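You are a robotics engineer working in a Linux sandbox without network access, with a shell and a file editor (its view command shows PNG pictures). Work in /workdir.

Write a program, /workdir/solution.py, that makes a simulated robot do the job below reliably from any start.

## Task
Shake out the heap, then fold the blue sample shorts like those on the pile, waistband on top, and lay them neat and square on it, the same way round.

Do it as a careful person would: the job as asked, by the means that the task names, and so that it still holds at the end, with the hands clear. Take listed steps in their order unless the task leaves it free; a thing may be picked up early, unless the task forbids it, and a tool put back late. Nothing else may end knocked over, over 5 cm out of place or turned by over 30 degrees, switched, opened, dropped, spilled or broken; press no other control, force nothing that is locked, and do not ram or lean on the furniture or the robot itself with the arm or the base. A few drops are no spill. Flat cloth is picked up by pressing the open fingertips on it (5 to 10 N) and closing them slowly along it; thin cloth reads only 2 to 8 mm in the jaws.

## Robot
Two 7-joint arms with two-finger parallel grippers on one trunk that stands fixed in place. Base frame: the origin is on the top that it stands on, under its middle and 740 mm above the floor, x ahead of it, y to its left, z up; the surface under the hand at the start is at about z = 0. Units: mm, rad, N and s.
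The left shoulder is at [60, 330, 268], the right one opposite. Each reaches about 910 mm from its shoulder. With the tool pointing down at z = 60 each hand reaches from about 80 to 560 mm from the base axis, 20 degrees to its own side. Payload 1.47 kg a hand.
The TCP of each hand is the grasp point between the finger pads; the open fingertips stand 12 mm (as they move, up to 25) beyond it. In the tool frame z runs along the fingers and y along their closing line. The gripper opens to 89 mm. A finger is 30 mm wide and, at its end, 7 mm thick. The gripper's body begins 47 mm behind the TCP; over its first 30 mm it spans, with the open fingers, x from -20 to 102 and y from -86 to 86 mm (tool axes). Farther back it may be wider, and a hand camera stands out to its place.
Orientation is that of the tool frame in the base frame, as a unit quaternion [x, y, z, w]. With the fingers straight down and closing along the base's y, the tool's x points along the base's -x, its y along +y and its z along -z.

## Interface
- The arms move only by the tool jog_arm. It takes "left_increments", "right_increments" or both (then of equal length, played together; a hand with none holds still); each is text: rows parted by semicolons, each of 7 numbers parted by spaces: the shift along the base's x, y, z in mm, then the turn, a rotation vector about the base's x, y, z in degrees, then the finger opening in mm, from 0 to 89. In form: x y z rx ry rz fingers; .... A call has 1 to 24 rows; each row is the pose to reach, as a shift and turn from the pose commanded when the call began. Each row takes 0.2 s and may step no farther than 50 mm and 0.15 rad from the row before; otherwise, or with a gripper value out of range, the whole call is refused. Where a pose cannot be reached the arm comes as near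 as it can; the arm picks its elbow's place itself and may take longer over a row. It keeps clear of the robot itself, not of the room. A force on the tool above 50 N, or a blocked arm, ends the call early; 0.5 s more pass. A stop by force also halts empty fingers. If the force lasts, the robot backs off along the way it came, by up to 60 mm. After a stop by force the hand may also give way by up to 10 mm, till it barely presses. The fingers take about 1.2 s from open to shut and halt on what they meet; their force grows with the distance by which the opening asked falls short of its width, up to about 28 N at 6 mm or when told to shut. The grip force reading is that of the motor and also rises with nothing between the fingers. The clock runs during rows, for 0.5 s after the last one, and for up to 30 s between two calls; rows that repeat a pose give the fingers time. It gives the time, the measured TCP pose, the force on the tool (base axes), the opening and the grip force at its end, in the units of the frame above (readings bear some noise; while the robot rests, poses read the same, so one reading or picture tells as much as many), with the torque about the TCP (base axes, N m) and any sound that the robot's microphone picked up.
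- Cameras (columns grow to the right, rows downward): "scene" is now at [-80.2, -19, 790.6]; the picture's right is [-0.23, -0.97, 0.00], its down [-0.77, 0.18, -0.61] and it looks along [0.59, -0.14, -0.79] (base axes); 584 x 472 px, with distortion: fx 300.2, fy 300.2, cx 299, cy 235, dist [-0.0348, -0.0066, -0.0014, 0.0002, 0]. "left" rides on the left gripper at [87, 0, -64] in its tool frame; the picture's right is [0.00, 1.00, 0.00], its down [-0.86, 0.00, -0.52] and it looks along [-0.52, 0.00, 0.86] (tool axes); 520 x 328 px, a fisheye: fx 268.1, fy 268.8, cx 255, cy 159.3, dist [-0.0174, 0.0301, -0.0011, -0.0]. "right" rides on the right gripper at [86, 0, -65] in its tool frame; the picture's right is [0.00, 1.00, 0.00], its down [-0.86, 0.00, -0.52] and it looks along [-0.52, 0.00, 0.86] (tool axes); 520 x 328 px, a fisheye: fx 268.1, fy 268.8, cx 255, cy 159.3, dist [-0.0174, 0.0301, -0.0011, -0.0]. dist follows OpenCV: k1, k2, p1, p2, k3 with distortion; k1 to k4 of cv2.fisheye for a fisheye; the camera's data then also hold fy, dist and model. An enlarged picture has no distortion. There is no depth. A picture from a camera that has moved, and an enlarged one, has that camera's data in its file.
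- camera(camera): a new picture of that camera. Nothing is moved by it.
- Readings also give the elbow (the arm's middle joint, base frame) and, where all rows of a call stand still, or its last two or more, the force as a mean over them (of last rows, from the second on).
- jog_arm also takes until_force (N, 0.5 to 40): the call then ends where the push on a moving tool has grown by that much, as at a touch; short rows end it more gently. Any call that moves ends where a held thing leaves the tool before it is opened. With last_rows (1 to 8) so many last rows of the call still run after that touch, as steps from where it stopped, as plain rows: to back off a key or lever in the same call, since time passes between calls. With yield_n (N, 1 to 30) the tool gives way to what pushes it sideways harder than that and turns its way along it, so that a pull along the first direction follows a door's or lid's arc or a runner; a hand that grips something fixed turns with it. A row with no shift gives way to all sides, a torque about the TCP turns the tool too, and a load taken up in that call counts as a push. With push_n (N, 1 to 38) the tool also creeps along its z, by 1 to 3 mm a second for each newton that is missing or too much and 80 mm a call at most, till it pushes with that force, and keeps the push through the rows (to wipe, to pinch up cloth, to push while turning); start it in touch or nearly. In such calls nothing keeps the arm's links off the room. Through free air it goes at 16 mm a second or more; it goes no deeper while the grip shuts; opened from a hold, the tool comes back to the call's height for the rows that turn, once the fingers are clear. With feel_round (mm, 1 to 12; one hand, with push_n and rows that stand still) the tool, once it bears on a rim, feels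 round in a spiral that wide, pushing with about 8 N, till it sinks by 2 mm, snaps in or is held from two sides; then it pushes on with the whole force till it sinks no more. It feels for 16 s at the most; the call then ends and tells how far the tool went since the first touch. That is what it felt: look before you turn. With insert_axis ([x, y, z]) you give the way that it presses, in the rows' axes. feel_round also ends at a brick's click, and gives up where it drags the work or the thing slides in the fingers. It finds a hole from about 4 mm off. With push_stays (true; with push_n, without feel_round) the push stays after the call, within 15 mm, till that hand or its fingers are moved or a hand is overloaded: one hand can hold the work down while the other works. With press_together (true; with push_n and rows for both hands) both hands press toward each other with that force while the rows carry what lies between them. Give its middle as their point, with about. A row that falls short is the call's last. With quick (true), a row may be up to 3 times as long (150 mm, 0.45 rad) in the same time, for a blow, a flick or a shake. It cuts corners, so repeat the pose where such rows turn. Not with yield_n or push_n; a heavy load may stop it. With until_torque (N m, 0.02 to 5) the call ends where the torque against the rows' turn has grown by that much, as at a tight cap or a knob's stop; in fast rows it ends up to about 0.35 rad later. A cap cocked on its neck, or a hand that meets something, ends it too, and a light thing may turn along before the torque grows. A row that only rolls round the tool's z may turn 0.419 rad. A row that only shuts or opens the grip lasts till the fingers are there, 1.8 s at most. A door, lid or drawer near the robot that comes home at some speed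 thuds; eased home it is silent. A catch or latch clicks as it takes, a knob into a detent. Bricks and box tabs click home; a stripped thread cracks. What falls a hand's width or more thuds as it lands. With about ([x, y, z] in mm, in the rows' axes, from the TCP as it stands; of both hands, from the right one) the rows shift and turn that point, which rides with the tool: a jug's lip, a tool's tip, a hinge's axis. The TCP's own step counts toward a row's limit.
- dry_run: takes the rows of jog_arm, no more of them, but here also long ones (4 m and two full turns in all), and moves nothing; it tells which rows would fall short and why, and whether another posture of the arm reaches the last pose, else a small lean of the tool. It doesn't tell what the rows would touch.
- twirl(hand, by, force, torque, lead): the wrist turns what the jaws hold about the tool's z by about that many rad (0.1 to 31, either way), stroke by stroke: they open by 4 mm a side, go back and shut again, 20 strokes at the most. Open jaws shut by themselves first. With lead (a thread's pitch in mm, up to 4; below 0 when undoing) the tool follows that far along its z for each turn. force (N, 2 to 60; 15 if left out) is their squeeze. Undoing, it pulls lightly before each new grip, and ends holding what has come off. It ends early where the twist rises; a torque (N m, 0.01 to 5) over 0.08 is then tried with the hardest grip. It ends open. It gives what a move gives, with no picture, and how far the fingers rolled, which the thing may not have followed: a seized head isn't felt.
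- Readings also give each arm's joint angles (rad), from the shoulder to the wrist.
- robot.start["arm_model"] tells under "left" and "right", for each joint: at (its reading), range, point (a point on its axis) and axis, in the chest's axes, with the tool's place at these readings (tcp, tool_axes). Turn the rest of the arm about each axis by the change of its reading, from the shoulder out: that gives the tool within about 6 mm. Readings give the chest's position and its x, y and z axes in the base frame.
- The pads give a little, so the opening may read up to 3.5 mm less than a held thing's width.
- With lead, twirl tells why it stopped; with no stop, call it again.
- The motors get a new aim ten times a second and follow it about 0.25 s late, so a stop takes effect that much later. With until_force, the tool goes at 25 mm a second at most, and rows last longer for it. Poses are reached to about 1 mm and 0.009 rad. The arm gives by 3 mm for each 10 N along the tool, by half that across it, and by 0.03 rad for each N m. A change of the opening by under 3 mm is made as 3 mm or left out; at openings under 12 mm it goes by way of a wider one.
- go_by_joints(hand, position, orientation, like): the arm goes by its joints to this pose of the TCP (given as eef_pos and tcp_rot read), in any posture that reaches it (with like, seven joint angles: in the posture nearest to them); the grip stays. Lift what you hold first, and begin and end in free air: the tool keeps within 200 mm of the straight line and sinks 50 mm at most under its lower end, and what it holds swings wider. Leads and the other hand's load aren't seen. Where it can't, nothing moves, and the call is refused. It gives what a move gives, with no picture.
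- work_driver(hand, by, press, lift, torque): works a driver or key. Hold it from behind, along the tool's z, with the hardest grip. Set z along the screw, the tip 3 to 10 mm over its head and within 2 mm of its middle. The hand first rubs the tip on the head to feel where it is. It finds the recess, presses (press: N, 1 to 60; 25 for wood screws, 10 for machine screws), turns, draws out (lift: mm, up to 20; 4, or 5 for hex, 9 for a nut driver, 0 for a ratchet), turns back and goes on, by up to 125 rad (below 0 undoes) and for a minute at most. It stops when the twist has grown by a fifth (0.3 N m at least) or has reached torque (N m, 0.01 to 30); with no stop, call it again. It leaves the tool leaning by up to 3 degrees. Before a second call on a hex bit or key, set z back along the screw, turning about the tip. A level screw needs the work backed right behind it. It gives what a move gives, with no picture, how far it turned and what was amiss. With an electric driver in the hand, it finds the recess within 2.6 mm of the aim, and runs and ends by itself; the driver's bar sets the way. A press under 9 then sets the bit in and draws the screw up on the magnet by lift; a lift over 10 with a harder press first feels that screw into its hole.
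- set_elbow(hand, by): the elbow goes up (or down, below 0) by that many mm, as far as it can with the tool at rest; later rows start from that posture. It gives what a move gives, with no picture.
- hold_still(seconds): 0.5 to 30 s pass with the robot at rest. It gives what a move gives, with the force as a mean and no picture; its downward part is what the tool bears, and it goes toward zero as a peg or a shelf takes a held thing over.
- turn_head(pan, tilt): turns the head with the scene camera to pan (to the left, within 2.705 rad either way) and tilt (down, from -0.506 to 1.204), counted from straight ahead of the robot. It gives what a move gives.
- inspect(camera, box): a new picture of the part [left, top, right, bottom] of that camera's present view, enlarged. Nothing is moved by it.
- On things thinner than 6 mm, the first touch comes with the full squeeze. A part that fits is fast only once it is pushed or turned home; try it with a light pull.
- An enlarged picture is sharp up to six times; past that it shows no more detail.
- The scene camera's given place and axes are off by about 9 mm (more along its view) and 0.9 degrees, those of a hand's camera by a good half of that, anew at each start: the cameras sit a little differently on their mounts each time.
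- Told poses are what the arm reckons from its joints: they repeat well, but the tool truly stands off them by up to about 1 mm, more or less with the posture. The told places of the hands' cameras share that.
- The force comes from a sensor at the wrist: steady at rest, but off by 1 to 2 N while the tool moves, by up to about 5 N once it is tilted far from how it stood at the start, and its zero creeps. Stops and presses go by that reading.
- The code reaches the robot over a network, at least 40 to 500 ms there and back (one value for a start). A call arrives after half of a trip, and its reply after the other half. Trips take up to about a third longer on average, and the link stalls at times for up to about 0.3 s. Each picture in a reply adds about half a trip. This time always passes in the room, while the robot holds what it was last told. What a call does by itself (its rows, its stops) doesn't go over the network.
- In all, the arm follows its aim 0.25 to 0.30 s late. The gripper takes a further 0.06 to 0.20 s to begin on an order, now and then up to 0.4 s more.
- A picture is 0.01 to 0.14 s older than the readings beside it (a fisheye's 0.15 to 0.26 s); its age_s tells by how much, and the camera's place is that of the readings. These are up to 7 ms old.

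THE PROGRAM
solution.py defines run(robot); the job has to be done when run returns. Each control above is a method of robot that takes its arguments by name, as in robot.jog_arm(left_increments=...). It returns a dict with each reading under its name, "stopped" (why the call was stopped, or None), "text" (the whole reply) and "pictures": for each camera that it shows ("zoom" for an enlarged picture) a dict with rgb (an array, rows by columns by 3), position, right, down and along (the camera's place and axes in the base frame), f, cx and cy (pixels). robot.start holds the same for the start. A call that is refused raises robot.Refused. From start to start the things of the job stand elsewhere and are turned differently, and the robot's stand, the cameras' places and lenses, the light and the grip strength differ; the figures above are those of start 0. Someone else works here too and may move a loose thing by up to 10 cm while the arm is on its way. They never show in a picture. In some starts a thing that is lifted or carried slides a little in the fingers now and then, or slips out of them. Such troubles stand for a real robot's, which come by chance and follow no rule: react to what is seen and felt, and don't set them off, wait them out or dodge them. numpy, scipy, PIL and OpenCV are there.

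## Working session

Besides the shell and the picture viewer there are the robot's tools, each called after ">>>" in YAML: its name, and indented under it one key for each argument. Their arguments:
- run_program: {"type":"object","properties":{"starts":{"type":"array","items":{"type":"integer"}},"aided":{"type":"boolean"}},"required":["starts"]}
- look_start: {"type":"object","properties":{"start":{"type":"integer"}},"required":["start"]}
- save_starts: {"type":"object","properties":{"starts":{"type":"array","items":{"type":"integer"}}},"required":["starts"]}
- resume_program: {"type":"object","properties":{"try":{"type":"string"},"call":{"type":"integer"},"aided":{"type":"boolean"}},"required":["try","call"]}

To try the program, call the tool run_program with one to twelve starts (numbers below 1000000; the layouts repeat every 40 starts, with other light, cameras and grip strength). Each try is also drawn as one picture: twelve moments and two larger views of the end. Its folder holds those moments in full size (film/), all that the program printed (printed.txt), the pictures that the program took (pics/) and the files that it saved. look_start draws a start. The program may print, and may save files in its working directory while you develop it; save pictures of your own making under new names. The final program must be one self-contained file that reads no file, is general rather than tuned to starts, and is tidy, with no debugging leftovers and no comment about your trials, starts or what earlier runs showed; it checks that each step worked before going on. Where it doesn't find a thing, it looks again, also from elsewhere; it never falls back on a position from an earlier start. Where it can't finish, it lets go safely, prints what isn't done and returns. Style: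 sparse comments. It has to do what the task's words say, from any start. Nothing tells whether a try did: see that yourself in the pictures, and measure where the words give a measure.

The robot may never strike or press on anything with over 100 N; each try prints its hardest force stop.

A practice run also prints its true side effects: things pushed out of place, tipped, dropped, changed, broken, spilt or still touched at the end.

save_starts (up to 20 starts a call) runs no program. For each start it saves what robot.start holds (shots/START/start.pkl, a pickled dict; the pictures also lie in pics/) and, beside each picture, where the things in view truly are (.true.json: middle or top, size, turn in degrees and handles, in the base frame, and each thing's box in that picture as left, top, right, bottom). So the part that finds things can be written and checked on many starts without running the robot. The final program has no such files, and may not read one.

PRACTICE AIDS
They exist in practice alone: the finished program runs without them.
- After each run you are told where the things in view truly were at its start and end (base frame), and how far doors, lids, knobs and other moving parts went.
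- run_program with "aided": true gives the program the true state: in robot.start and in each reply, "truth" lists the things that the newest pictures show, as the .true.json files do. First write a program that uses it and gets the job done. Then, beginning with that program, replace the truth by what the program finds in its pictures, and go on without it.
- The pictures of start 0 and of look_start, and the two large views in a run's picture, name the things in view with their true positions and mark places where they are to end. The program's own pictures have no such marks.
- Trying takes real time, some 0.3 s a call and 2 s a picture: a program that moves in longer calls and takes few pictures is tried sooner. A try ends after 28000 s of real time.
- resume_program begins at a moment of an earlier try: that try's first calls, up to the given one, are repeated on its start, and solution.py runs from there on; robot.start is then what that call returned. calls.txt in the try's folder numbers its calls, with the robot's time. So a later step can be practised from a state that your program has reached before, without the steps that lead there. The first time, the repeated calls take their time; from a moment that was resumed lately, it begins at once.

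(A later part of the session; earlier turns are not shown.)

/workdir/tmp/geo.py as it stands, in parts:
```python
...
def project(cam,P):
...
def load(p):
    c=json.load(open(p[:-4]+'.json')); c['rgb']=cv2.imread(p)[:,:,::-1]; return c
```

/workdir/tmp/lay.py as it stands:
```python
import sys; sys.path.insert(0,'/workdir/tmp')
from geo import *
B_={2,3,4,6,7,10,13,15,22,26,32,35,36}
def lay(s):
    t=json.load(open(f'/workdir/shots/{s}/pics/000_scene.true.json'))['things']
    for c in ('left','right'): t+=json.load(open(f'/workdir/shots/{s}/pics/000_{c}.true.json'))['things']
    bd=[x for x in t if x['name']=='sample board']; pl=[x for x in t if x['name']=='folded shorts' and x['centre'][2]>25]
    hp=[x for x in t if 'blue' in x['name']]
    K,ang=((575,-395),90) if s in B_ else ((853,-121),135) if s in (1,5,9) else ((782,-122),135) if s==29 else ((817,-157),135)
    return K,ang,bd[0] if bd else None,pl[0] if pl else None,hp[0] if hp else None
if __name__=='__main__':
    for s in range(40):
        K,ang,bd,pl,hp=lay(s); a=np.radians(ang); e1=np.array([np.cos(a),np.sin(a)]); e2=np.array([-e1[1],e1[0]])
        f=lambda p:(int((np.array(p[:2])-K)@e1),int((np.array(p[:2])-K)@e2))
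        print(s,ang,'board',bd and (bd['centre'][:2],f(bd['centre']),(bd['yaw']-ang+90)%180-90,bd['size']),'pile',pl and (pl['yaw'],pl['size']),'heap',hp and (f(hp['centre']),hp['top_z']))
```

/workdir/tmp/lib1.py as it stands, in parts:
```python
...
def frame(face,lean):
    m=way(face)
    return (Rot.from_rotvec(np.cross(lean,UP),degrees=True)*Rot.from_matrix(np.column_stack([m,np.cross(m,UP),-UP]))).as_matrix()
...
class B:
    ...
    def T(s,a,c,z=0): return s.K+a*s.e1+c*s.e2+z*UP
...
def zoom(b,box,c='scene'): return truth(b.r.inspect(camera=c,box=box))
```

View /workdir/tmp/a.jpg

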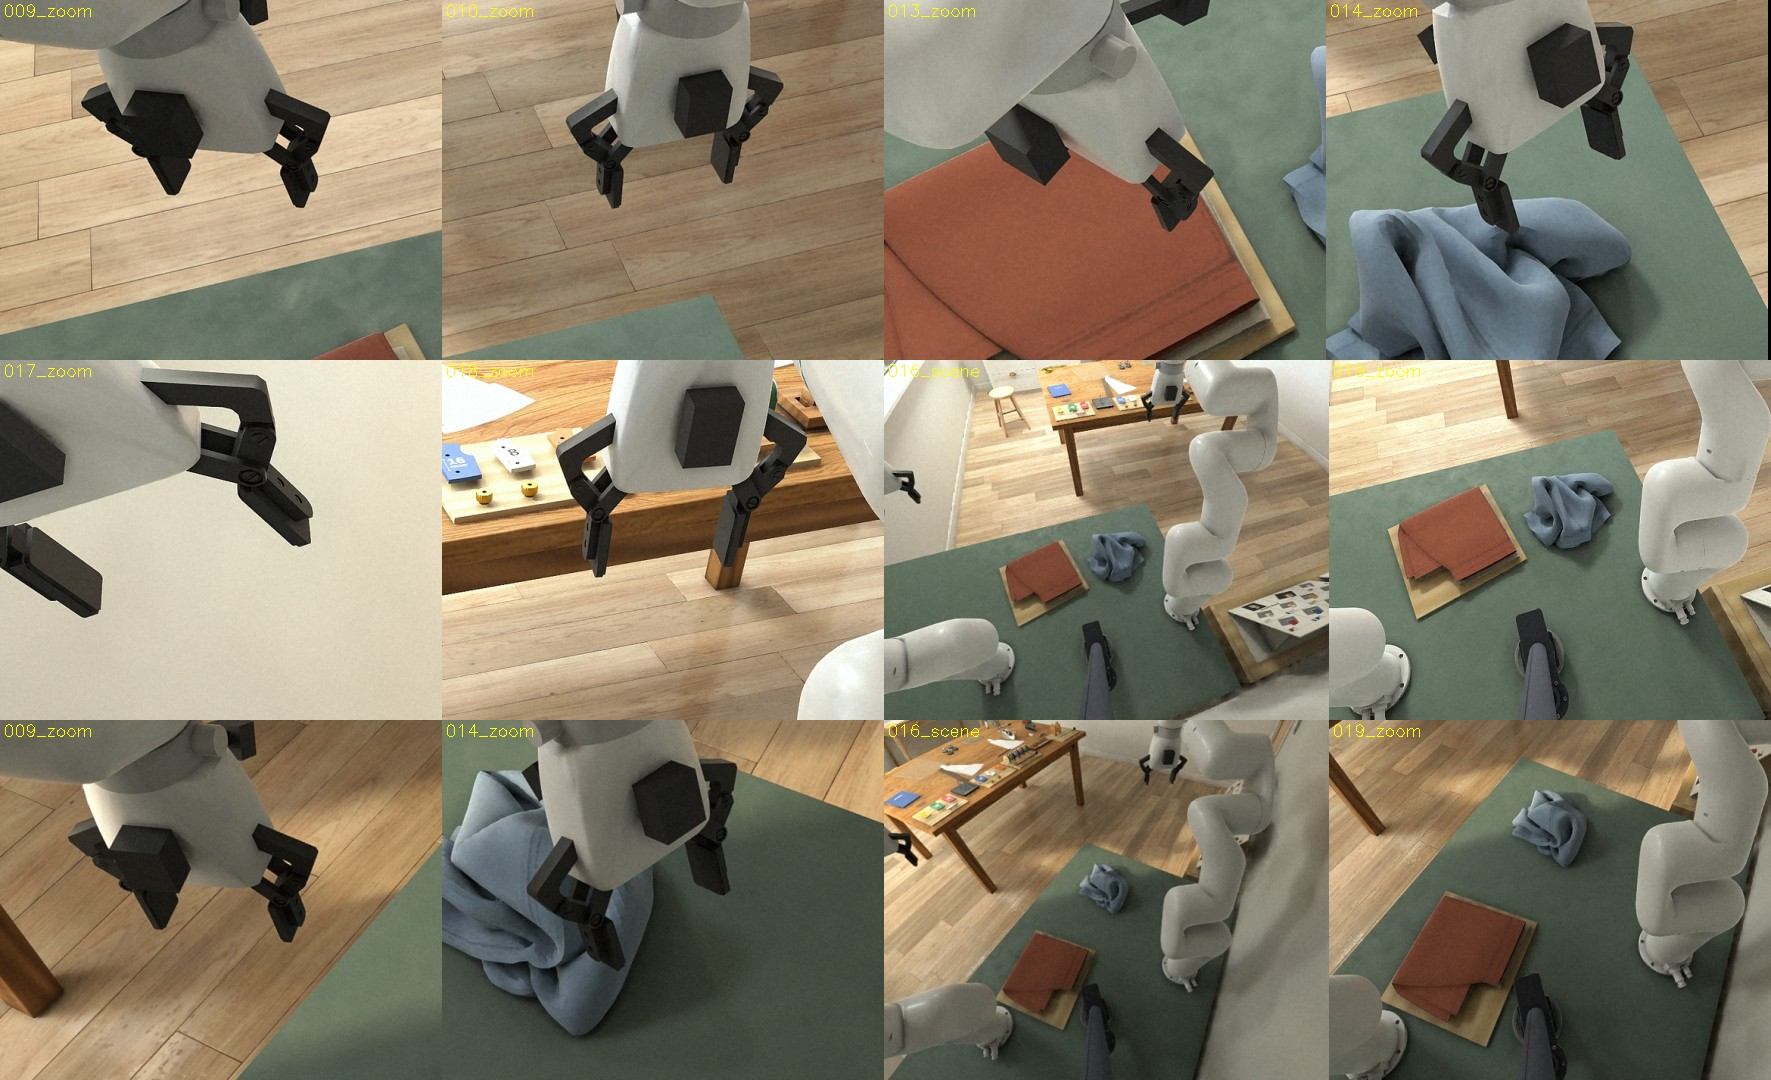

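```bash
cd /workdir; cat > tmp/col.py <<'E'
import sys,glob; sys.path.insert(0,'/workdir/tmp')
from lay import *
np.set_printoptions(precision=2,suppress=True,linewidth=200)
def samp(c,P,r):
    g=np.mgrid[-r:r+1:4,-r:r+1:4].reshape(2,-1).T
    uv=project(c,np.c_[g+P[:2],np.full(len(g),P[2])]).round().astype(int)
    ok=(uv[:,0]>=0)&(uv[:,1]>=0)&(uv[:,0]<c['rgb'].shape[1])&(uv[:,1]<c['rgb'].shape[0])
    x=cv2.GaussianBlur(c['rgb'].astype(np.float32),(0,0),1)[uv[ok,1],uv[ok,0]]+3
    return np.median(np.c_[np.log(x[:,0]/x[:,1]),np.log(x[:,2]/x[:,1]),x[:,1]],0)
for s in range(40):
    K,ang,bd,pl,hp=lay(s); c=load(f'shots/{s}/pics/000_scene.png')
    img=cv2.GaussianBlur(c['rgb'].astype(np.float32),(0,0),1)+3
    a=np.log(img[...,0]/img[...,1]); b=np.log(img[...,2]/img[...,1])
    g=(a<-0.1)&(b<0.03); bl=(b-a>0.2)&(b>0.08)&(img[...,1]>60)&(a<-0.08); rd=a>0.55
    f=lambda m:np.array([np.median(a[m]),np.median(b[m]),np.median(img[...,1][m])]) if m.sum()>20 else None
    print(s,f(g),g.sum(),f(bl),bl.sum(),f(rd),rd.sum())
E
python3 tmp/col.py
```

```text
0 [-0.11 -0.14 81.97] 30774 [-0.12  0.1  91.11] 1633 [ 0.57 -0.29 62.87] 6128
1 [-0.12 -0.11 68.68] 49740 [-0.12  0.12 83.36] 1370 [ 0.57 -0.26 51.25] 5735
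2 [-0.12 -0.1  85.67] 68260 [-0.12  0.13 95.72] 3816 [ 0.56 -0.23 65.45] 1978
3 [-0.12 -0.17 70.22] 68619 [ -0.13   0.15 144.46] 346 [ 0.56 -0.32 52.76] 3163
4 [-0.11 -0.16 94.44] 20922 [-0.11  0.1  88.99] 425 [ 0.57 -0.3  72.56] 6132
5 [-0.12 -0.14 55.78] 52475 [-0.15  0.13 75.14] 903 [ 0.58 -0.29 42.08] 4054
6 [ -0.13  -0.11 115.6 ] 60420 [-0.13  0.1  92.46] 72 [ 0.56 -0.24 86.25] 308
7 [-0.1  -0.17 71.34] 4114 [-0.11  0.1  72.94] 50 [ 0.59 -0.31 54.87] 5309
8 [-0.1  -0.21 75.07] 2745 [ -0.11   0.23 181.48] 111 [ 0.59 -0.35 62.66] 7184
9 [-0.1  -0.15 63.47] 9553 [-0.11  0.11 71.25] 645 [ 0.59 -0.29 52.61] 7561
10 [-0.11 -0.13 81.17] 50708 [-0.12  0.1  91.72] 2730 [ 0.56 -0.27 62.64] 5993
11 [-0.11 -0.17 58.87] 29469 [ -0.13   0.27 153.63] 677 [ 0.6  -0.33 44.85] 6933
12 [-0.11 -0.19 86.55] 34264 None 0 [ 0.58 -0.34 65.9 ] 6801
13 [-0.11 -0.16 72.89] 55175 [-0.13  0.09 99.37] 717 [ 0.56 -0.31 54.76] 4989
14 [-0.1  -0.13 85.97] 5758 [-0.1   0.11 85.28] 1220 [ 0.59 -0.28 65.83] 7833
15 [-0.16 -0.06 73.02] 75410 [-0.16  0.16 76.31] 2957 [ 0.58 -0.18 45.5 ] 147
16 [-0.16 -0.08 97.  ] 55969 [-0.17  0.14 90.68] 2991 [ 0.58 -0.29 44.08] 56
17 [-0.13 -0.14 74.89] 47201 [-0.14  0.1  86.38] 1826 [ 0.56 -0.29 59.44] 3582
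18 [-0.13 -0.11 88.95] 47206 [-0.14  0.13 88.32] 2482 [ 0.55 -0.25 67.37] 1132
19 [-0.1  -0.17 69.12] 7769 None 3 [ 0.59 -0.31 58.34] 4539
20 [-0.15 -0.14 65.1 ] 46953 [-0.15  0.1  77.53] 1329 [ 0.56 -0.29 48.07] 1900
21 [-0.11 -0.15 63.21] 36790 [-0.12  0.1  81.2 ] 1195 [ 0.58 -0.3  48.17] 5389
22 [ -0.14  -0.15 101.12] 65639 [ -0.14   0.09 105.51] 1986 [ 0.55 -0.29 73.9 ] 775
23 [-0.1  -0.15 69.73] 10304 [-0.1   0.11 68.04] 99 [ 0.59 -0.3  52.49] 5392
24 [-0.17 -0.07 73.56] 47511 [-0.17  0.15 79.87] 2110 [  0.57  -0.16 115.83] 59
25 [-0.1  -0.18 70.27] 8906 [ -0.11   0.22 139.54] 30 [ 0.59 -0.33 55.11] 8452
26 [-0.11 -0.14 73.54] 50250 [-0.12  0.1  90.59] 1287 [ 0.57 -0.28 58.72] 4093
27 [-0.13 -0.17 67.98] 43055 [-0.13  0.1  94.18] 335 [ 0.56 -0.32 50.94] 2920
28 [-0.13 -0.1  64.06] 32018 [-0.13  0.13 77.76] 1985 [ 0.57 -0.25 45.55] 5485
29 [-0.13 -0.14 89.36] 45389 [ -0.13   0.09 111.46] 1508 [ 0.59 -0.32 80.36] 6855
30 [-0.13 -0.15 77.9 ] 49132 [-0.13  0.09 90.35] 1457 [ 0.56 -0.29 61.27] 4375
31 [-0.13 -0.17 69.63] 47742 [-0.13  0.09 78.44] 445 [ 0.56 -0.31 55.03] 2896
32 [ -0.14  -0.1  112.15] 58726 [ -0.15   0.12 105.39] 3153 None 13
33 [-0.12 -0.12 86.33] 49437 [ -0.13   0.12 107.2 ] 2230 [ 0.56 -0.26 65.27] 6961
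34 [-0.12 -0.12 71.48] 42511 [-0.13  0.13 93.73] 2055 [ 0.58 -0.28 51.  ] 6981
35 [ -0.12  -0.27 164.8 ] 65 [ -0.1    0.28 145.34] 141 [ 0.62 -0.33 62.21] 4284
36 [-0.17 -0.07 64.43] 56866 [-0.16  0.16 75.26] 2089 [ 0.68 -0.16 77.45] 100
37 [-0.12 -0.17 57.99] 34643 [ -0.13   0.26 126.82] 587 [ 0.59 -0.33 42.93] 6492
38 None 6 [ -0.09   0.27 169.56] 129 [ 0.62 -0.3  63.92] 4923
39 [-0.11 -0.17 63.11] 17125 [ -0.16   0.29 138.71] 218 [ 0.6  -0.33 46.52] 4868
```

```bash
cd /workdir; cat > tmp/col.py <<'E'
import sys,glob; sys.path.insert(0,'/workdir/tmp')
from lay import *
ims=[]
for s in (0,1,2,3,22,27,35,39,11,29,13,32):
    f=sorted(glob.glob(f'runs/012_start{s}/pics/*zoom.png'))[-1]; c=load(f)
    img=cv2.GaussianBlur(c['rgb'].astype(np.float32),(0,0),1)+3
    a=np.log(img[...,0]/img[...,1]); b=np.log(img[...,2]/img[...,1])
    g=np.mgrid[-50:250:5,-250:200:5].reshape(2,-1).T
    uv=project(c,np.c_[g,np.zeros(len(g))]).round().astype(int); uv=uv[(uv[:,1]<a.shape[0])&(uv[:,0]<a.shape[1])&(uv.min(1)>=0)]
    a0,b0=np.median(a[uv[:,1],uv[:,0]]),np.median(b[uv[:,1],uv[:,0]]); print(s,round(a0,2),round(b0,2))
    im=np.zeros((300,400,3),np.uint8)
    x=np.clip(((a-a0)*300+100).astype(int),0,399); y=np.clip((170-(b-b0)*300).astype(int),0,299)
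    cnt=np.zeros((300,400)); np.add.at(cnt,(y,x),1)
    im[y,x]=np.clip(c['rgb'][...,::-1]*1.5,0,255); im[cnt<4]=0
    for v in np.arange(-.3,1,.1): cv2.line(im,(int(v*300+100),0),(int(v*300+100),5),(255,255,255))
    for v in np.arange(-.4,.6,.1): cv2.line(im,(0,int(170-v*300)),(5,int(170-v*300)),(255,255,255))
    cv2.circle(im,(100,170),2,(0,255,255),-1); cv2.putText(im,str(s),(350,20),0,.6,(255,255,255))
    ims.append(im)
cv2.imwrite('tmp/a.jpg',np.vstack([np.hstack(ims[i:i+4]) for i in (0,4,8)]))
E
python3 tmp/col.py | tr '\n' ';'
```

```text
0 -0.1 -0.15;1 -0.12 -0.12;2 -0.12 -0.1;3 -0.12 -0.18;22 -0.13 -0.15;27 -0.12 -0.19;35 -0.05 -0.18;39 -0.09 -0.18;11 -0.09 -0.17;29 -0.08 -0.19;13 -0.11 -0.16;32 -0.14 -0.1;
```

View /workdir/tmp/a.jpg

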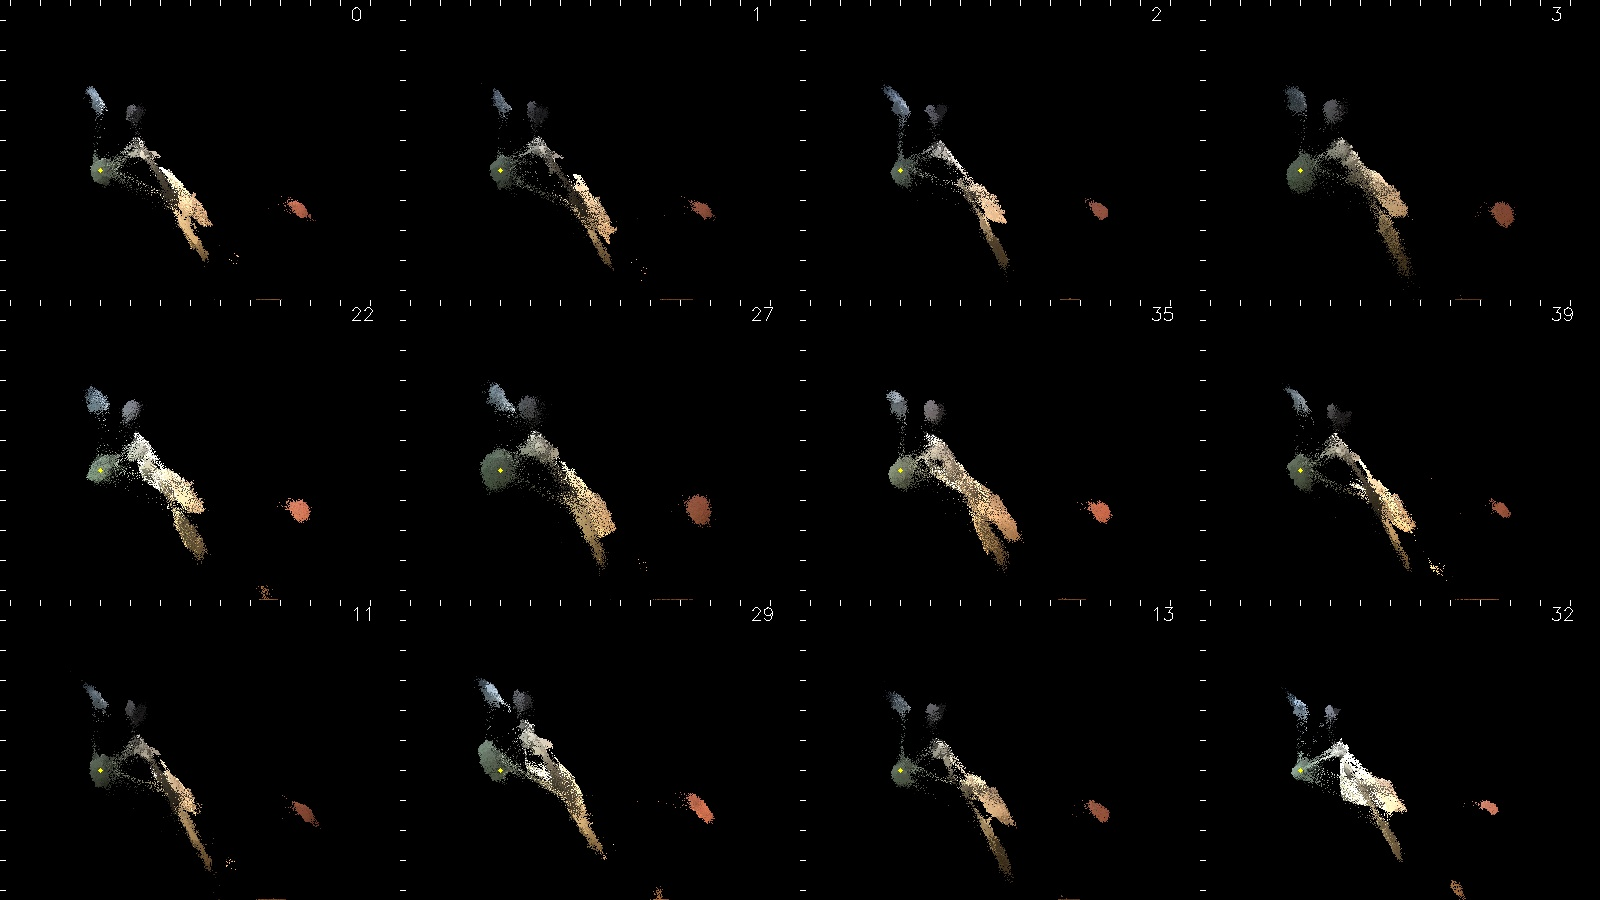

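```bash
mkdir -p /workdir/src; cd /workdir; cat > src/a_geom.py <<'E'
"""Shake out the blue shorts, fold them like those on the pile and lay them on it."""
import cv2
import numpy as np
from scipy.optimize import least_squares, minimize
from scipy.spatial.transform import Rotation as Rot

HANDS = ('left', 'right')
OTHER = {'left': 'right', 'right': 'left'}
SHOULDER = {'left': np.array([60., 330., 268.]), 'right': np.array([60., -330., 268.])}
UP = np.array([0., 0., 1.])


class Retry(Exception):
    """A step did not work; the garment has to be taken up again."""


def unit(v):
    v = np.asarray(v, float)
    return v / (np.linalg.norm(v) + 1e-9)


def at(p, z):
    return np.array([p[0], p[1], z], float)


def gap(p, q):
    return float(np.hypot(p[0] - q[0], p[1] - q[1]))


def heading(v):
    return float(np.degrees(np.arctan2(v[1], v[0])))


def way(degrees):
    return np.array([np.cos(np.radians(degrees)), np.sin(np.radians(degrees)), 0.])


def wrap(angle, period=360):
    return (angle + period / 2) % period - period / 2


def bearing(hand, p):
    return heading(at(p, 0) - SHOULDER[hand])


class Frame:
    """A level frame on the table."""

    def __init__(self, origin, yaw):
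        self.origin, self.yaw = at(origin, 0), float(yaw)
        self.x, self.y = way(yaw), way(yaw + 90)

    def point(self, x, y, z=0.):
        return self.origin + x * self.x + y * self.y + z * UP

    def world(self, xy, z=0.):
        return self.origin + np.asarray(xy, float) @ np.array([self.x, self.y]) + z * UP

    def local(self, p):
        return (np.asarray(p, float)[..., :2] - self.origin[:2]) @ np.array([self.x[:2], self.y[:2]]).T
E
cat > src/b_vision.py <<'E'


# ---------------------------------------------------------------- seeing

CELL = 2.0
MAP_LOW = np.array([-200., -700.])
MAP_XY = np.stack(np.mgrid[:560, :650], -1) * CELL + MAP_LOW


def project(cam, points):
    d = np.asarray(points, float) - cam['position']
    x, y, z = (d @ cam[axis] for axis in ('right', 'down', 'along'))
    k = cam.get('dist')
    if cam.get('model') == 'fisheye':
        r = np.hypot(x, y) + 1e-9
        t = np.arctan2(r, z)
        bent = t * np.polyval([*k[3::-1], 1], t * t) / r
        a, b, seen = x * bent, y * bent, t < 1.3
    else:
        a, b = x / np.maximum(z, 1), y / np.maximum(z, 1)
        r2 = a * a + b * b
        seen = (z > 1) & (r2 < 3)
        if k is not None:
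            g = 1 + r2 * (k[0] + r2 * (k[1] + r2 * k[4]))
            a, b = (a * g + 2 * k[2] * a * b + k[3] * (r2 + 2 * a * a),
                    b * g + 2 * k[3] * a * b + k[2] * (r2 + 2 * b * b))
    uv = np.stack([cam['f'] * a + cam['cx'], cam.get('fy', cam['f']) * b + cam['cy']], -1)
    return np.where(seen[..., None], uv, -1e4)


def sample(cam, image, points, outside=0.):
    """The image's values at a 2-d array of points in space."""
    uv = project(cam, points).astype(np.float32)
    return cv2.remap(image.astype(np.float32), uv[..., 0], uv[..., 1], cv2.INTER_LINEAR,
                     borderValue=(outside,) * 4)


def from_above(cam, mask, z):
    return sample(cam, mask, np.dstack([MAP_XY, np.full(MAP_XY.shape[:2], z)])) > 0.5


def remounted(cam, fix):
    """The camera turned by fix[:3] (rad) and shifted by fix[3:]."""
    turn = Rot.from_rotvec(fix[:3])
    axes = {axis: turn.apply(np.array(cam[axis], float)) for axis in ('right', 'down', 'along')}
    return {**cam, **axes, 'position': cam['position'] + fix[3:]}


def chroma(cam):
    rgb = cv2.GaussianBlur(cam['rgb'].astype(np.float32), (0, 0), 1.0) + 3
    return np.log(rgb[..., [0, 2]] / rgb[..., [1]])


def table_colour(cam):
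    near = np.stack(np.mgrid[-50:400:5, -250:200:5, 0:1], -1)[:, :, 0]
    values = sample(cam, chroma(cam), near, np.nan).reshape(-1, 2)
    values = values[np.isfinite(values).all(1) & (values.sum(1) < -0.08) & (values[:, 0] < 0.03)]
    return np.median(values, 0)


def colours(cam, tint):
    """Masks of blue cloth, bare table and red cloth, told by their hue relative to the table's."""
    red, blue = np.moveaxis(chroma(cam) - tint, -1, 0)
    cool = red < 0.06
    return cool & (blue > 0.115), cool & (blue <= 0.115), (red > 0.45) & (blue > -0.27)


def disc(radius):
    n = 2 * int(round(radius / CELL)) + 1
    return cv2.getStructuringElement(cv2.MORPH_ELLIPSE, (n, n))


def largest(mask):
    mask = cv2.morphologyEx(mask.astype(np.uint8), cv2.MORPH_OPEN, disc(2))
    mask = cv2.morphologyEx(mask, cv2.MORPH_CLOSE, disc(4))
    count, labels, stats, _ = cv2.connectedComponentsWithStats(mask)
    return labels == 1 + np.argmax(stats[1:, 4]) if count > 1 else mask > 0


def outline(mask):
    """The outer contour, anticlockwise from above, in the base frame."""
    contours, _ = cv2.findContours(mask.astype(np.uint8), cv2.RETR_EXTERNAL, cv2.CHAIN_APPROX_NONE)
    return max(contours, key=cv2.contourArea)[:, 0, ::-1] * CELL + MAP_LOW


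def depth_map(mask):
    """Distance to the mask's edge in mm, positive inside."""
    inside, outside = (cv2.distanceTransform(m.astype(np.uint8), cv2.DIST_L2, 5) for m in (mask, ~mask))
    return (inside - outside - np.where(mask, 0.5, -0.5)) * CELL


def lookup(image, points):
    ij = ((np.asarray(points)[..., :2] - MAP_LOW) / CELL).astype(np.float32).reshape(-1, 1, 2)
    values = cv2.remap(image.astype(np.float32), ij[..., 1], ij[..., 0], cv2.INTER_LINEAR,
                       borderMode=cv2.BORDER_REPLICATE)
    return values.reshape(np.shape(points)[:-1])


def finger_offset(cam, position, rotation, width):
    """How far, in pixels, the dark fingertips lie from where the camera's data put them."""
    def fingers(back, grow):
        image = np.zeros(cam['rgb'].shape[:2], np.uint8)
        for side in (-1, 1):
            box = [(x, side * y, z) for x in (-15 - grow, 15 + grow) for z in (back, 12 + grow)
                   for y in (width / 2 - grow, width / 2 + 7 + grow)]
            uv = project(cam, position + rotation.apply(box))
            cv2.fillConvexPoly(image, cv2.convexHull((uv * 16).astype(np.int32)), 1, shift=4)
        return image > 0

    inside = fingers(-8, 0)
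    around = fingers(0, 4) & ~fingers(-30, 0)
    if not inside.any() or not around.any():
        return None
    kernel = (around / around.sum() - inside / inside.sum()).astype(np.float32)
    rows, cols = np.nonzero(kernel)
    top, left = rows.min(), cols.min()
    grey = cv2.GaussianBlur(cam['rgb'].max(-1).astype(np.float32), (0, 0), 1)
    light = np.clip(grey / np.percentile(grey, 2), 1.5, 3)
    score = cv2.matchTemplate(light, kernel[top:rows.max() + 1, left:cols.max() + 1], cv2.TM_CCORR)
    row, col = np.unravel_index(np.argmax(score), score.shape)
    return np.array([col - left, row - top], float) if score[row, col] > 0.6 else None


def mount_error(sightings):
    """The turn and shift of the head camera that best explain where known points were seen."""
    def misfit(fix):
        errors = [(project(remounted(cam, fix), p) - uv) * np.linalg.norm(p - cam['position']) / cam['f']
                  for cam, p, uv in sightings]
        return np.concatenate([*errors, fix[:3] / 0.016, fix[3:] / 9])

    return least_squares(misfit, np.zeros(6), loss='soft_l1', x_scale=[0.01] * 3 + [10] * 3).x


class Table(Frame):
    """Origin at the far right corner, x along the far edge, y toward the wall behind."""

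    def __init__(self, top):
        edge = outline(top)

        def fit(yaw):
            xy = Frame((0, 0), yaw).local(edge)
            low = np.percentile(xy, 3, axis=0)
            return (np.abs(xy - low) < 3).sum(), yaw, low

        _, yaw, low = max(map(fit, np.arange(60, 165, 0.5)), key=lambda found: found[0])
        super().__init__(Frame((0, 0), yaw).world(low), yaw)
        self.wall = self.local(edge)[:, 1].max()
E
cat > tmp/t1.py <<'E'
import sys,glob,json; sys.path.insert(0,'/workdir/tmp')
exec(open('src/a_geom.py').read()+open('src/b_vision.py').read())
import lay
np.set_printoptions(precision=1,suppress=True,linewidth=200)
def load(p):
    c={k:(np.array(v) if isinstance(v,list) else v) for k,v in json.load(open(p[:-4]+'.json')).items()}; c['rgb']=cv2.imread(p)[:,:,::-1]; return c
PILE={0:(239,113,153),1:(234,145,150),2:(375,301,92),3:(306,154,82),22:(316,148,105),27:(176,139,144),35:(313,160,93),39:(301,83,131),11:(214,157,159),29:(214,80,142),13:(325,274,73),32:(321,201,67)}
def calib(s,use=range(6),verbose=False):
    fs=sorted(glob.glob(f'runs/012_start{s}/pics/*zoom.png')); log=json.load(open(f'runs/012_start{s}/log.json')); S=[]
    for i,(f,(h,p,q,w)) in enumerate(zip(fs,log)):
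        if i not in use: continue
        c=load(f); p=np.array(p); R=Rot.from_quat(q); o=finger_offset(c,p,R,w)
        if o is not None: S.append((c,p+R.apply([0,0,6]),project(c,p+R.apply([0,0,6]))+o))
        elif verbose: print('miss',i,end=' ')
    fix=mount_error(S)
    if verbose: print(s,np.degrees(fix[:3]),fix[3:],np.array([np.linalg.norm(project(remounted(c,fix),p)-uv)*np.linalg.norm(p-c['position'])/c['f'] for c,p,uv in S]))
    return fix,fs
if __name__=='__main__':
    ims=[]
    for s in PILE:
        fix,fs=calib(s,verbose=True)
        c=remounted(load(fs[-1]),fix); sc=remounted(load(sorted(glob.glob(f'runs/012_start{s}/pics/*scene.png'))[-1]),fix)
        tint=table_colour(sc); b,g,r=colours(sc,tint); T=Table(largest(from_above(sc,g|b,0))); print('   ',T.origin,T.yaw,T.wall,tint*100)
        F=Frame(PILE[s][:2],PILE[s][2]); xy=np.stack(np.mgrid[-160:160,-150:150],-1)
        im=sample(c,c['rgb'],F.world(xy,38))[...,::-1]*1.4
        im=np.clip(im,0,255).astype(np.uint8).copy(); cv2.rectangle(im,(150-115,160-130),(150+115,160+130),(0,255,255),1); ims.append(im)
    cv2.imwrite('tmp/a.jpg',np.vstack([np.hstack(ims[i:i+6]) for i in (0,6)]),[1,95])
E
python3 tmp/t1.py
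```

```text
0 [1.1 0.4 0.9] [ -1.3 -35.7   4. ] [ 4.3  1.6 17.2 45.9  0.2  0.8]
    [ 811.  -155.8    0. ] 135.5 794.9346947117268 [-10.2 -14.3]
1 [0.4 0.5 1. ] [  7.7 -10.7  -0.7] [ 2.1  0.9 17.7  1.9  0.6  0.6]
    [ 844. -118.    0.] 135.0 796.2022356160527 [-12.1 -11.9]
2 [-0.6  0.1  1.3] [-7.6 -8.2  9. ] [ 1.   0.8 14.8  1.6  0.3  1. ]
    [ 558. -392.    0.] 90.0 758.0 [-11.5  -9.5]
3 [0.4 0.5 0.5] [ 3.3 -6.9  2.1] [ 1.1  1.8 16.6  2.4  0.4  1.7]
    [ 558. -388.    0.] 90.0 758.0 [-12.1 -17.5]
22 [0.7 0.2 0.4] [-5.9 -7.4  2.7] [ 1.3  1.2 17.4  1.1  0.1  0.7]
    [ 560. -390.    0.] 90.0 760.0 [-13.6 -15. ]
27 [ 0.1 -0.4 -0.1] [-2.8 -6.3 -0. ] [ 1.9  0.6 18.6  0.6  0.   0.8]
    [ 808. -158.    0.] 135.0 790.5453813665603 [-12.8 -16.8]
35 [0.7 0.1 0.8] [ 0.2 -0.7  7.2] [ 3.1  0.6 17.3  0.4  0.2  0.4]
    [ 560. -388.    0.] 90.0 760.0 [ -5.4 -18.5]
39 [-0.  -1.   0.3] [16.  -8.  -3.5] [ 1.9  0.7 19.2  1.1  0.2  0.6]
    [ 810. -158.    0.] 135.0 789.1311678041873 [ -9.2 -18.3]
11 [ 0.5 -1.   0. ] [-2.9 -9.5 -4.5] [ 0.6  0.9 16.8  1.2  0.4  0.8]
    [ 810. -158.    0.] 135.0 790.5453813665604 [ -9.9 -17. ]
29 [0.1 0.2 0.7] [-0.4 -4.6  3.9] [ 0.9  1.3 17.5  0.5  0.1  0.5]
    [ 777. -123.    0.] 135.0 791.9595949289335 [-10.5 -16.6]
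13 [-0.6 -0.1  0.6] [-4.9 -7.7  2.1] [ 0.5  1.2 18.5  0.8  0.1  0.7]
    [ 562. -388.    0.] 90.0 761.9999999999999 [-11.2 -16.1]
32 [ 0.2 -0.3  0.2] [11.3  5.   1.6] [ 1.6  0.8 18.4  1.7  0.3  1.1]
    [ 560. -390.    0.] 90.0 760.0 [-13.9 -10.3]
```

View /workdir/tmp/a.jpg

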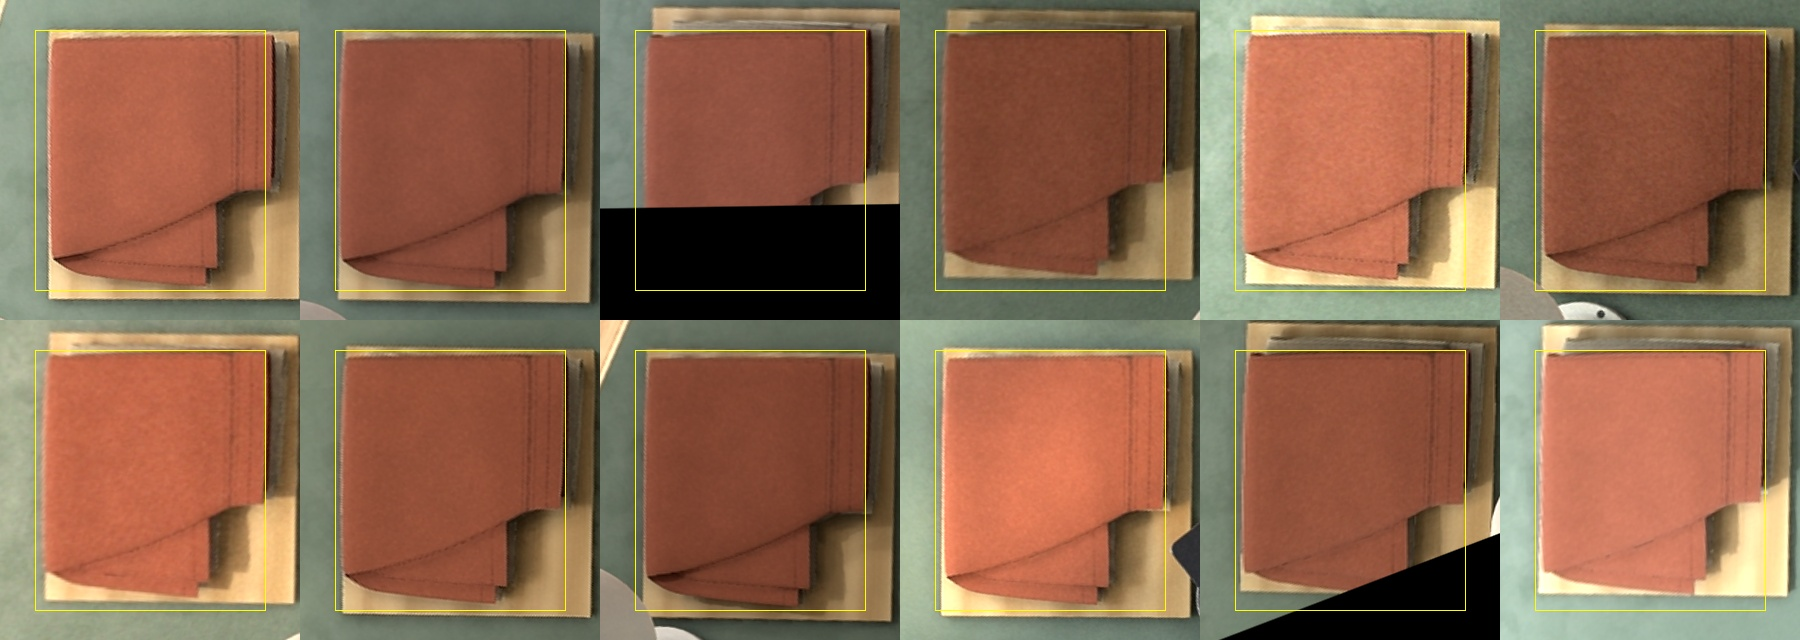

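```bash
cd /workdir; python3 - <<'E'
s=open('src/b_vision.py').read()
s=s.replace("""    return least_squares(misfit, np.zeros(6), loss='soft_l1', x_scale=[0.01] * 3 + [10] * 3).x
""","""    fix = np.zeros(6)
    for loss in ('soft_l1', 'cauchy'):
        fix = least_squares(misfit, fix, loss=loss, f_scale=2, x_scale=[0.01] * 3 + [10] * 3).x
    return fix
""")
s+='''

# Outline of folded shorts seen from above: x toward the side seams, y toward the waistband.
FOLDED = np.array([(-125, -108), (95, -108), (120, 48), (104, 50), (104, 60), (38, 62), (25, 82),
                   (25, 114), (-127, 114)], float)


def along_polygon(corners, step=6):
    ends = np.roll(corners, -1, 0)
    return np.concatenate([np.linspace(a, b, max(1, int(gap(a, b) / step)), endpoint=False)
                           for a, b in zip(corners, ends)])


def fit_folded(mask):
    """The frame in which the mask best matches folded shorts, and the mean misfit in mm."""
    depth = np.minimum(np.abs(depth_map(mask)), 20)
    edge = along_polygon(FOLDED)
    middle = MAP_XY[mask].mean(0)

    def misfit(pose):
        return float(lookup(depth, Frame(pose[:2], pose[2]).world(edge)).mean())

    poses = [(*(middle - Frame((0, 0), yaw).point(-20, -8)[:2]), yaw) for yaw in range(0, 360, 4)]
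    pose = np.array(min(poses, key=misfit))
    best = minimize(misfit, pose, method='Nelder-Mead',
                    options={'initial_simplex': np.vstack([pose, pose + np.diag([5, 5, 3])])})
    return Frame(best.x[:2], best.x[2]), best.fun
'''
open('src/b_vision.py','w').write(s)
E
cat > tmp/t2.py <<'E'
exec(open('tmp/t1.py').read().split("if __name__")[0])
ims=[]
for s in PILE:
    fix,fs=calib(s,use=(0,1,3,4,5),verbose=True)
    c=remounted(load(fs[-1]),fix); sc=remounted(load(sorted(glob.glob(f'runs/012_start{s}/pics/*scene.png'))[-1]),fix)
    tint=table_colour(sc); b,g,r=colours(sc,tint); m=largest(from_above(sc,r,34)); G,e=fit_folded(m)
    F=Frame(PILE[s][:2],PILE[s][2]); print('     pile err',F.local(G.origin),round(G.yaw-F.yaw,1),round(e,1)); xy=np.stack(np.mgrid[-160:160:.5,-150:150:.5],-1)
    im=sample(c,c['rgb'],G.world(xy,34))[...,::-1]*1.4
    im=np.clip(im,0,255).astype(np.uint8).copy(); cv2.polylines(im,[((FOLDED[:,::-1]+(150,160))*2).astype(np.int32)],True,(0,255,255)); ims.append(im)
cv2.imwrite('tmp/a.jpg',np.hstack([ims[i] for i in (1,4,5)]),[1,95])
E
python3 tmp/t2.py
```

```text
0 [ 0.1  0.4 -0.5] [-1.4 -4.4  2.5] [ 0.2  0.6 48.4  0.1  0.4]
     pile err [ 4.4 -1.7] -1.5 2.4
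1 [0.1 0.7 0.6] [ 9.  -3.   0.9] [2.9 0.3 0.4 0.3 0.2]
     pile err [ 5.5 -4. ] -1.2 2.8
2 [-0.8  0.3  1. ] [-6.1 -1.9 11.1] [0.4 0.9 1.1 0.4 0.7]
     pile err [0.3 3. ] -0.6 2.0
3 [0.1 0.7 0.2] [4.8 0.4 4.4] [0.3 1.5 1.8 0.6 1.6]
     pile err [0.1 1.3] -0.1 2.1
22 [0.5 0.4 0.2] [-4.6 -1.1  4.4] [0.6 0.9 1.2 0.3 0.5]
     pile err [2.3 0.8] -1.3 2.2
27 [-0.1 -0.2 -0.3] [-1.4 -0.8  1.9] [1.1 0.6 0.6 0.3 0.8]
     pile err [ 2.5 -1.2] -1.1 2.2
35 [0.5 0.4 0.5] [2.  4.8 9.5] [2.3 0.2 0.6 0.5 0.3]
     pile err [1.3 2. ] -0.6 2.2
39 [-0.3 -0.8  0.1] [17.3 -1.9 -1.6] [1.1 0.8 1.  0.5 0.3]
     pile err [ 2.6 -1.4] -1.1 2.4
11 [ 0.3 -0.8 -0.2] [-1.7 -3.5 -2.8] [0.3 0.5 1.  0.4 0.7]
     pile err [3.6 0.2] -1.3 2.6
29 [-0.1  0.4  0.5] [0.9 0.3 5.7] [0.2 0.8 0.4 0.1 0.3]
     pile err [ 3.9 -0.7] -0.8 2.4
13 [-0.8  0.1  0.4] [-3.6 -2.5  4. ] [0.2 0.8 0.4 0.  0.4]
     pile err [0.4 1. ] -0.9 2.0
32 [-0.  -0.2 -0. ] [12.7 11.5  3.4] [0.7 0.2 0.9 0.6 0.7]
     pile err [-0.1 -0.4] -0.2 2.2
```

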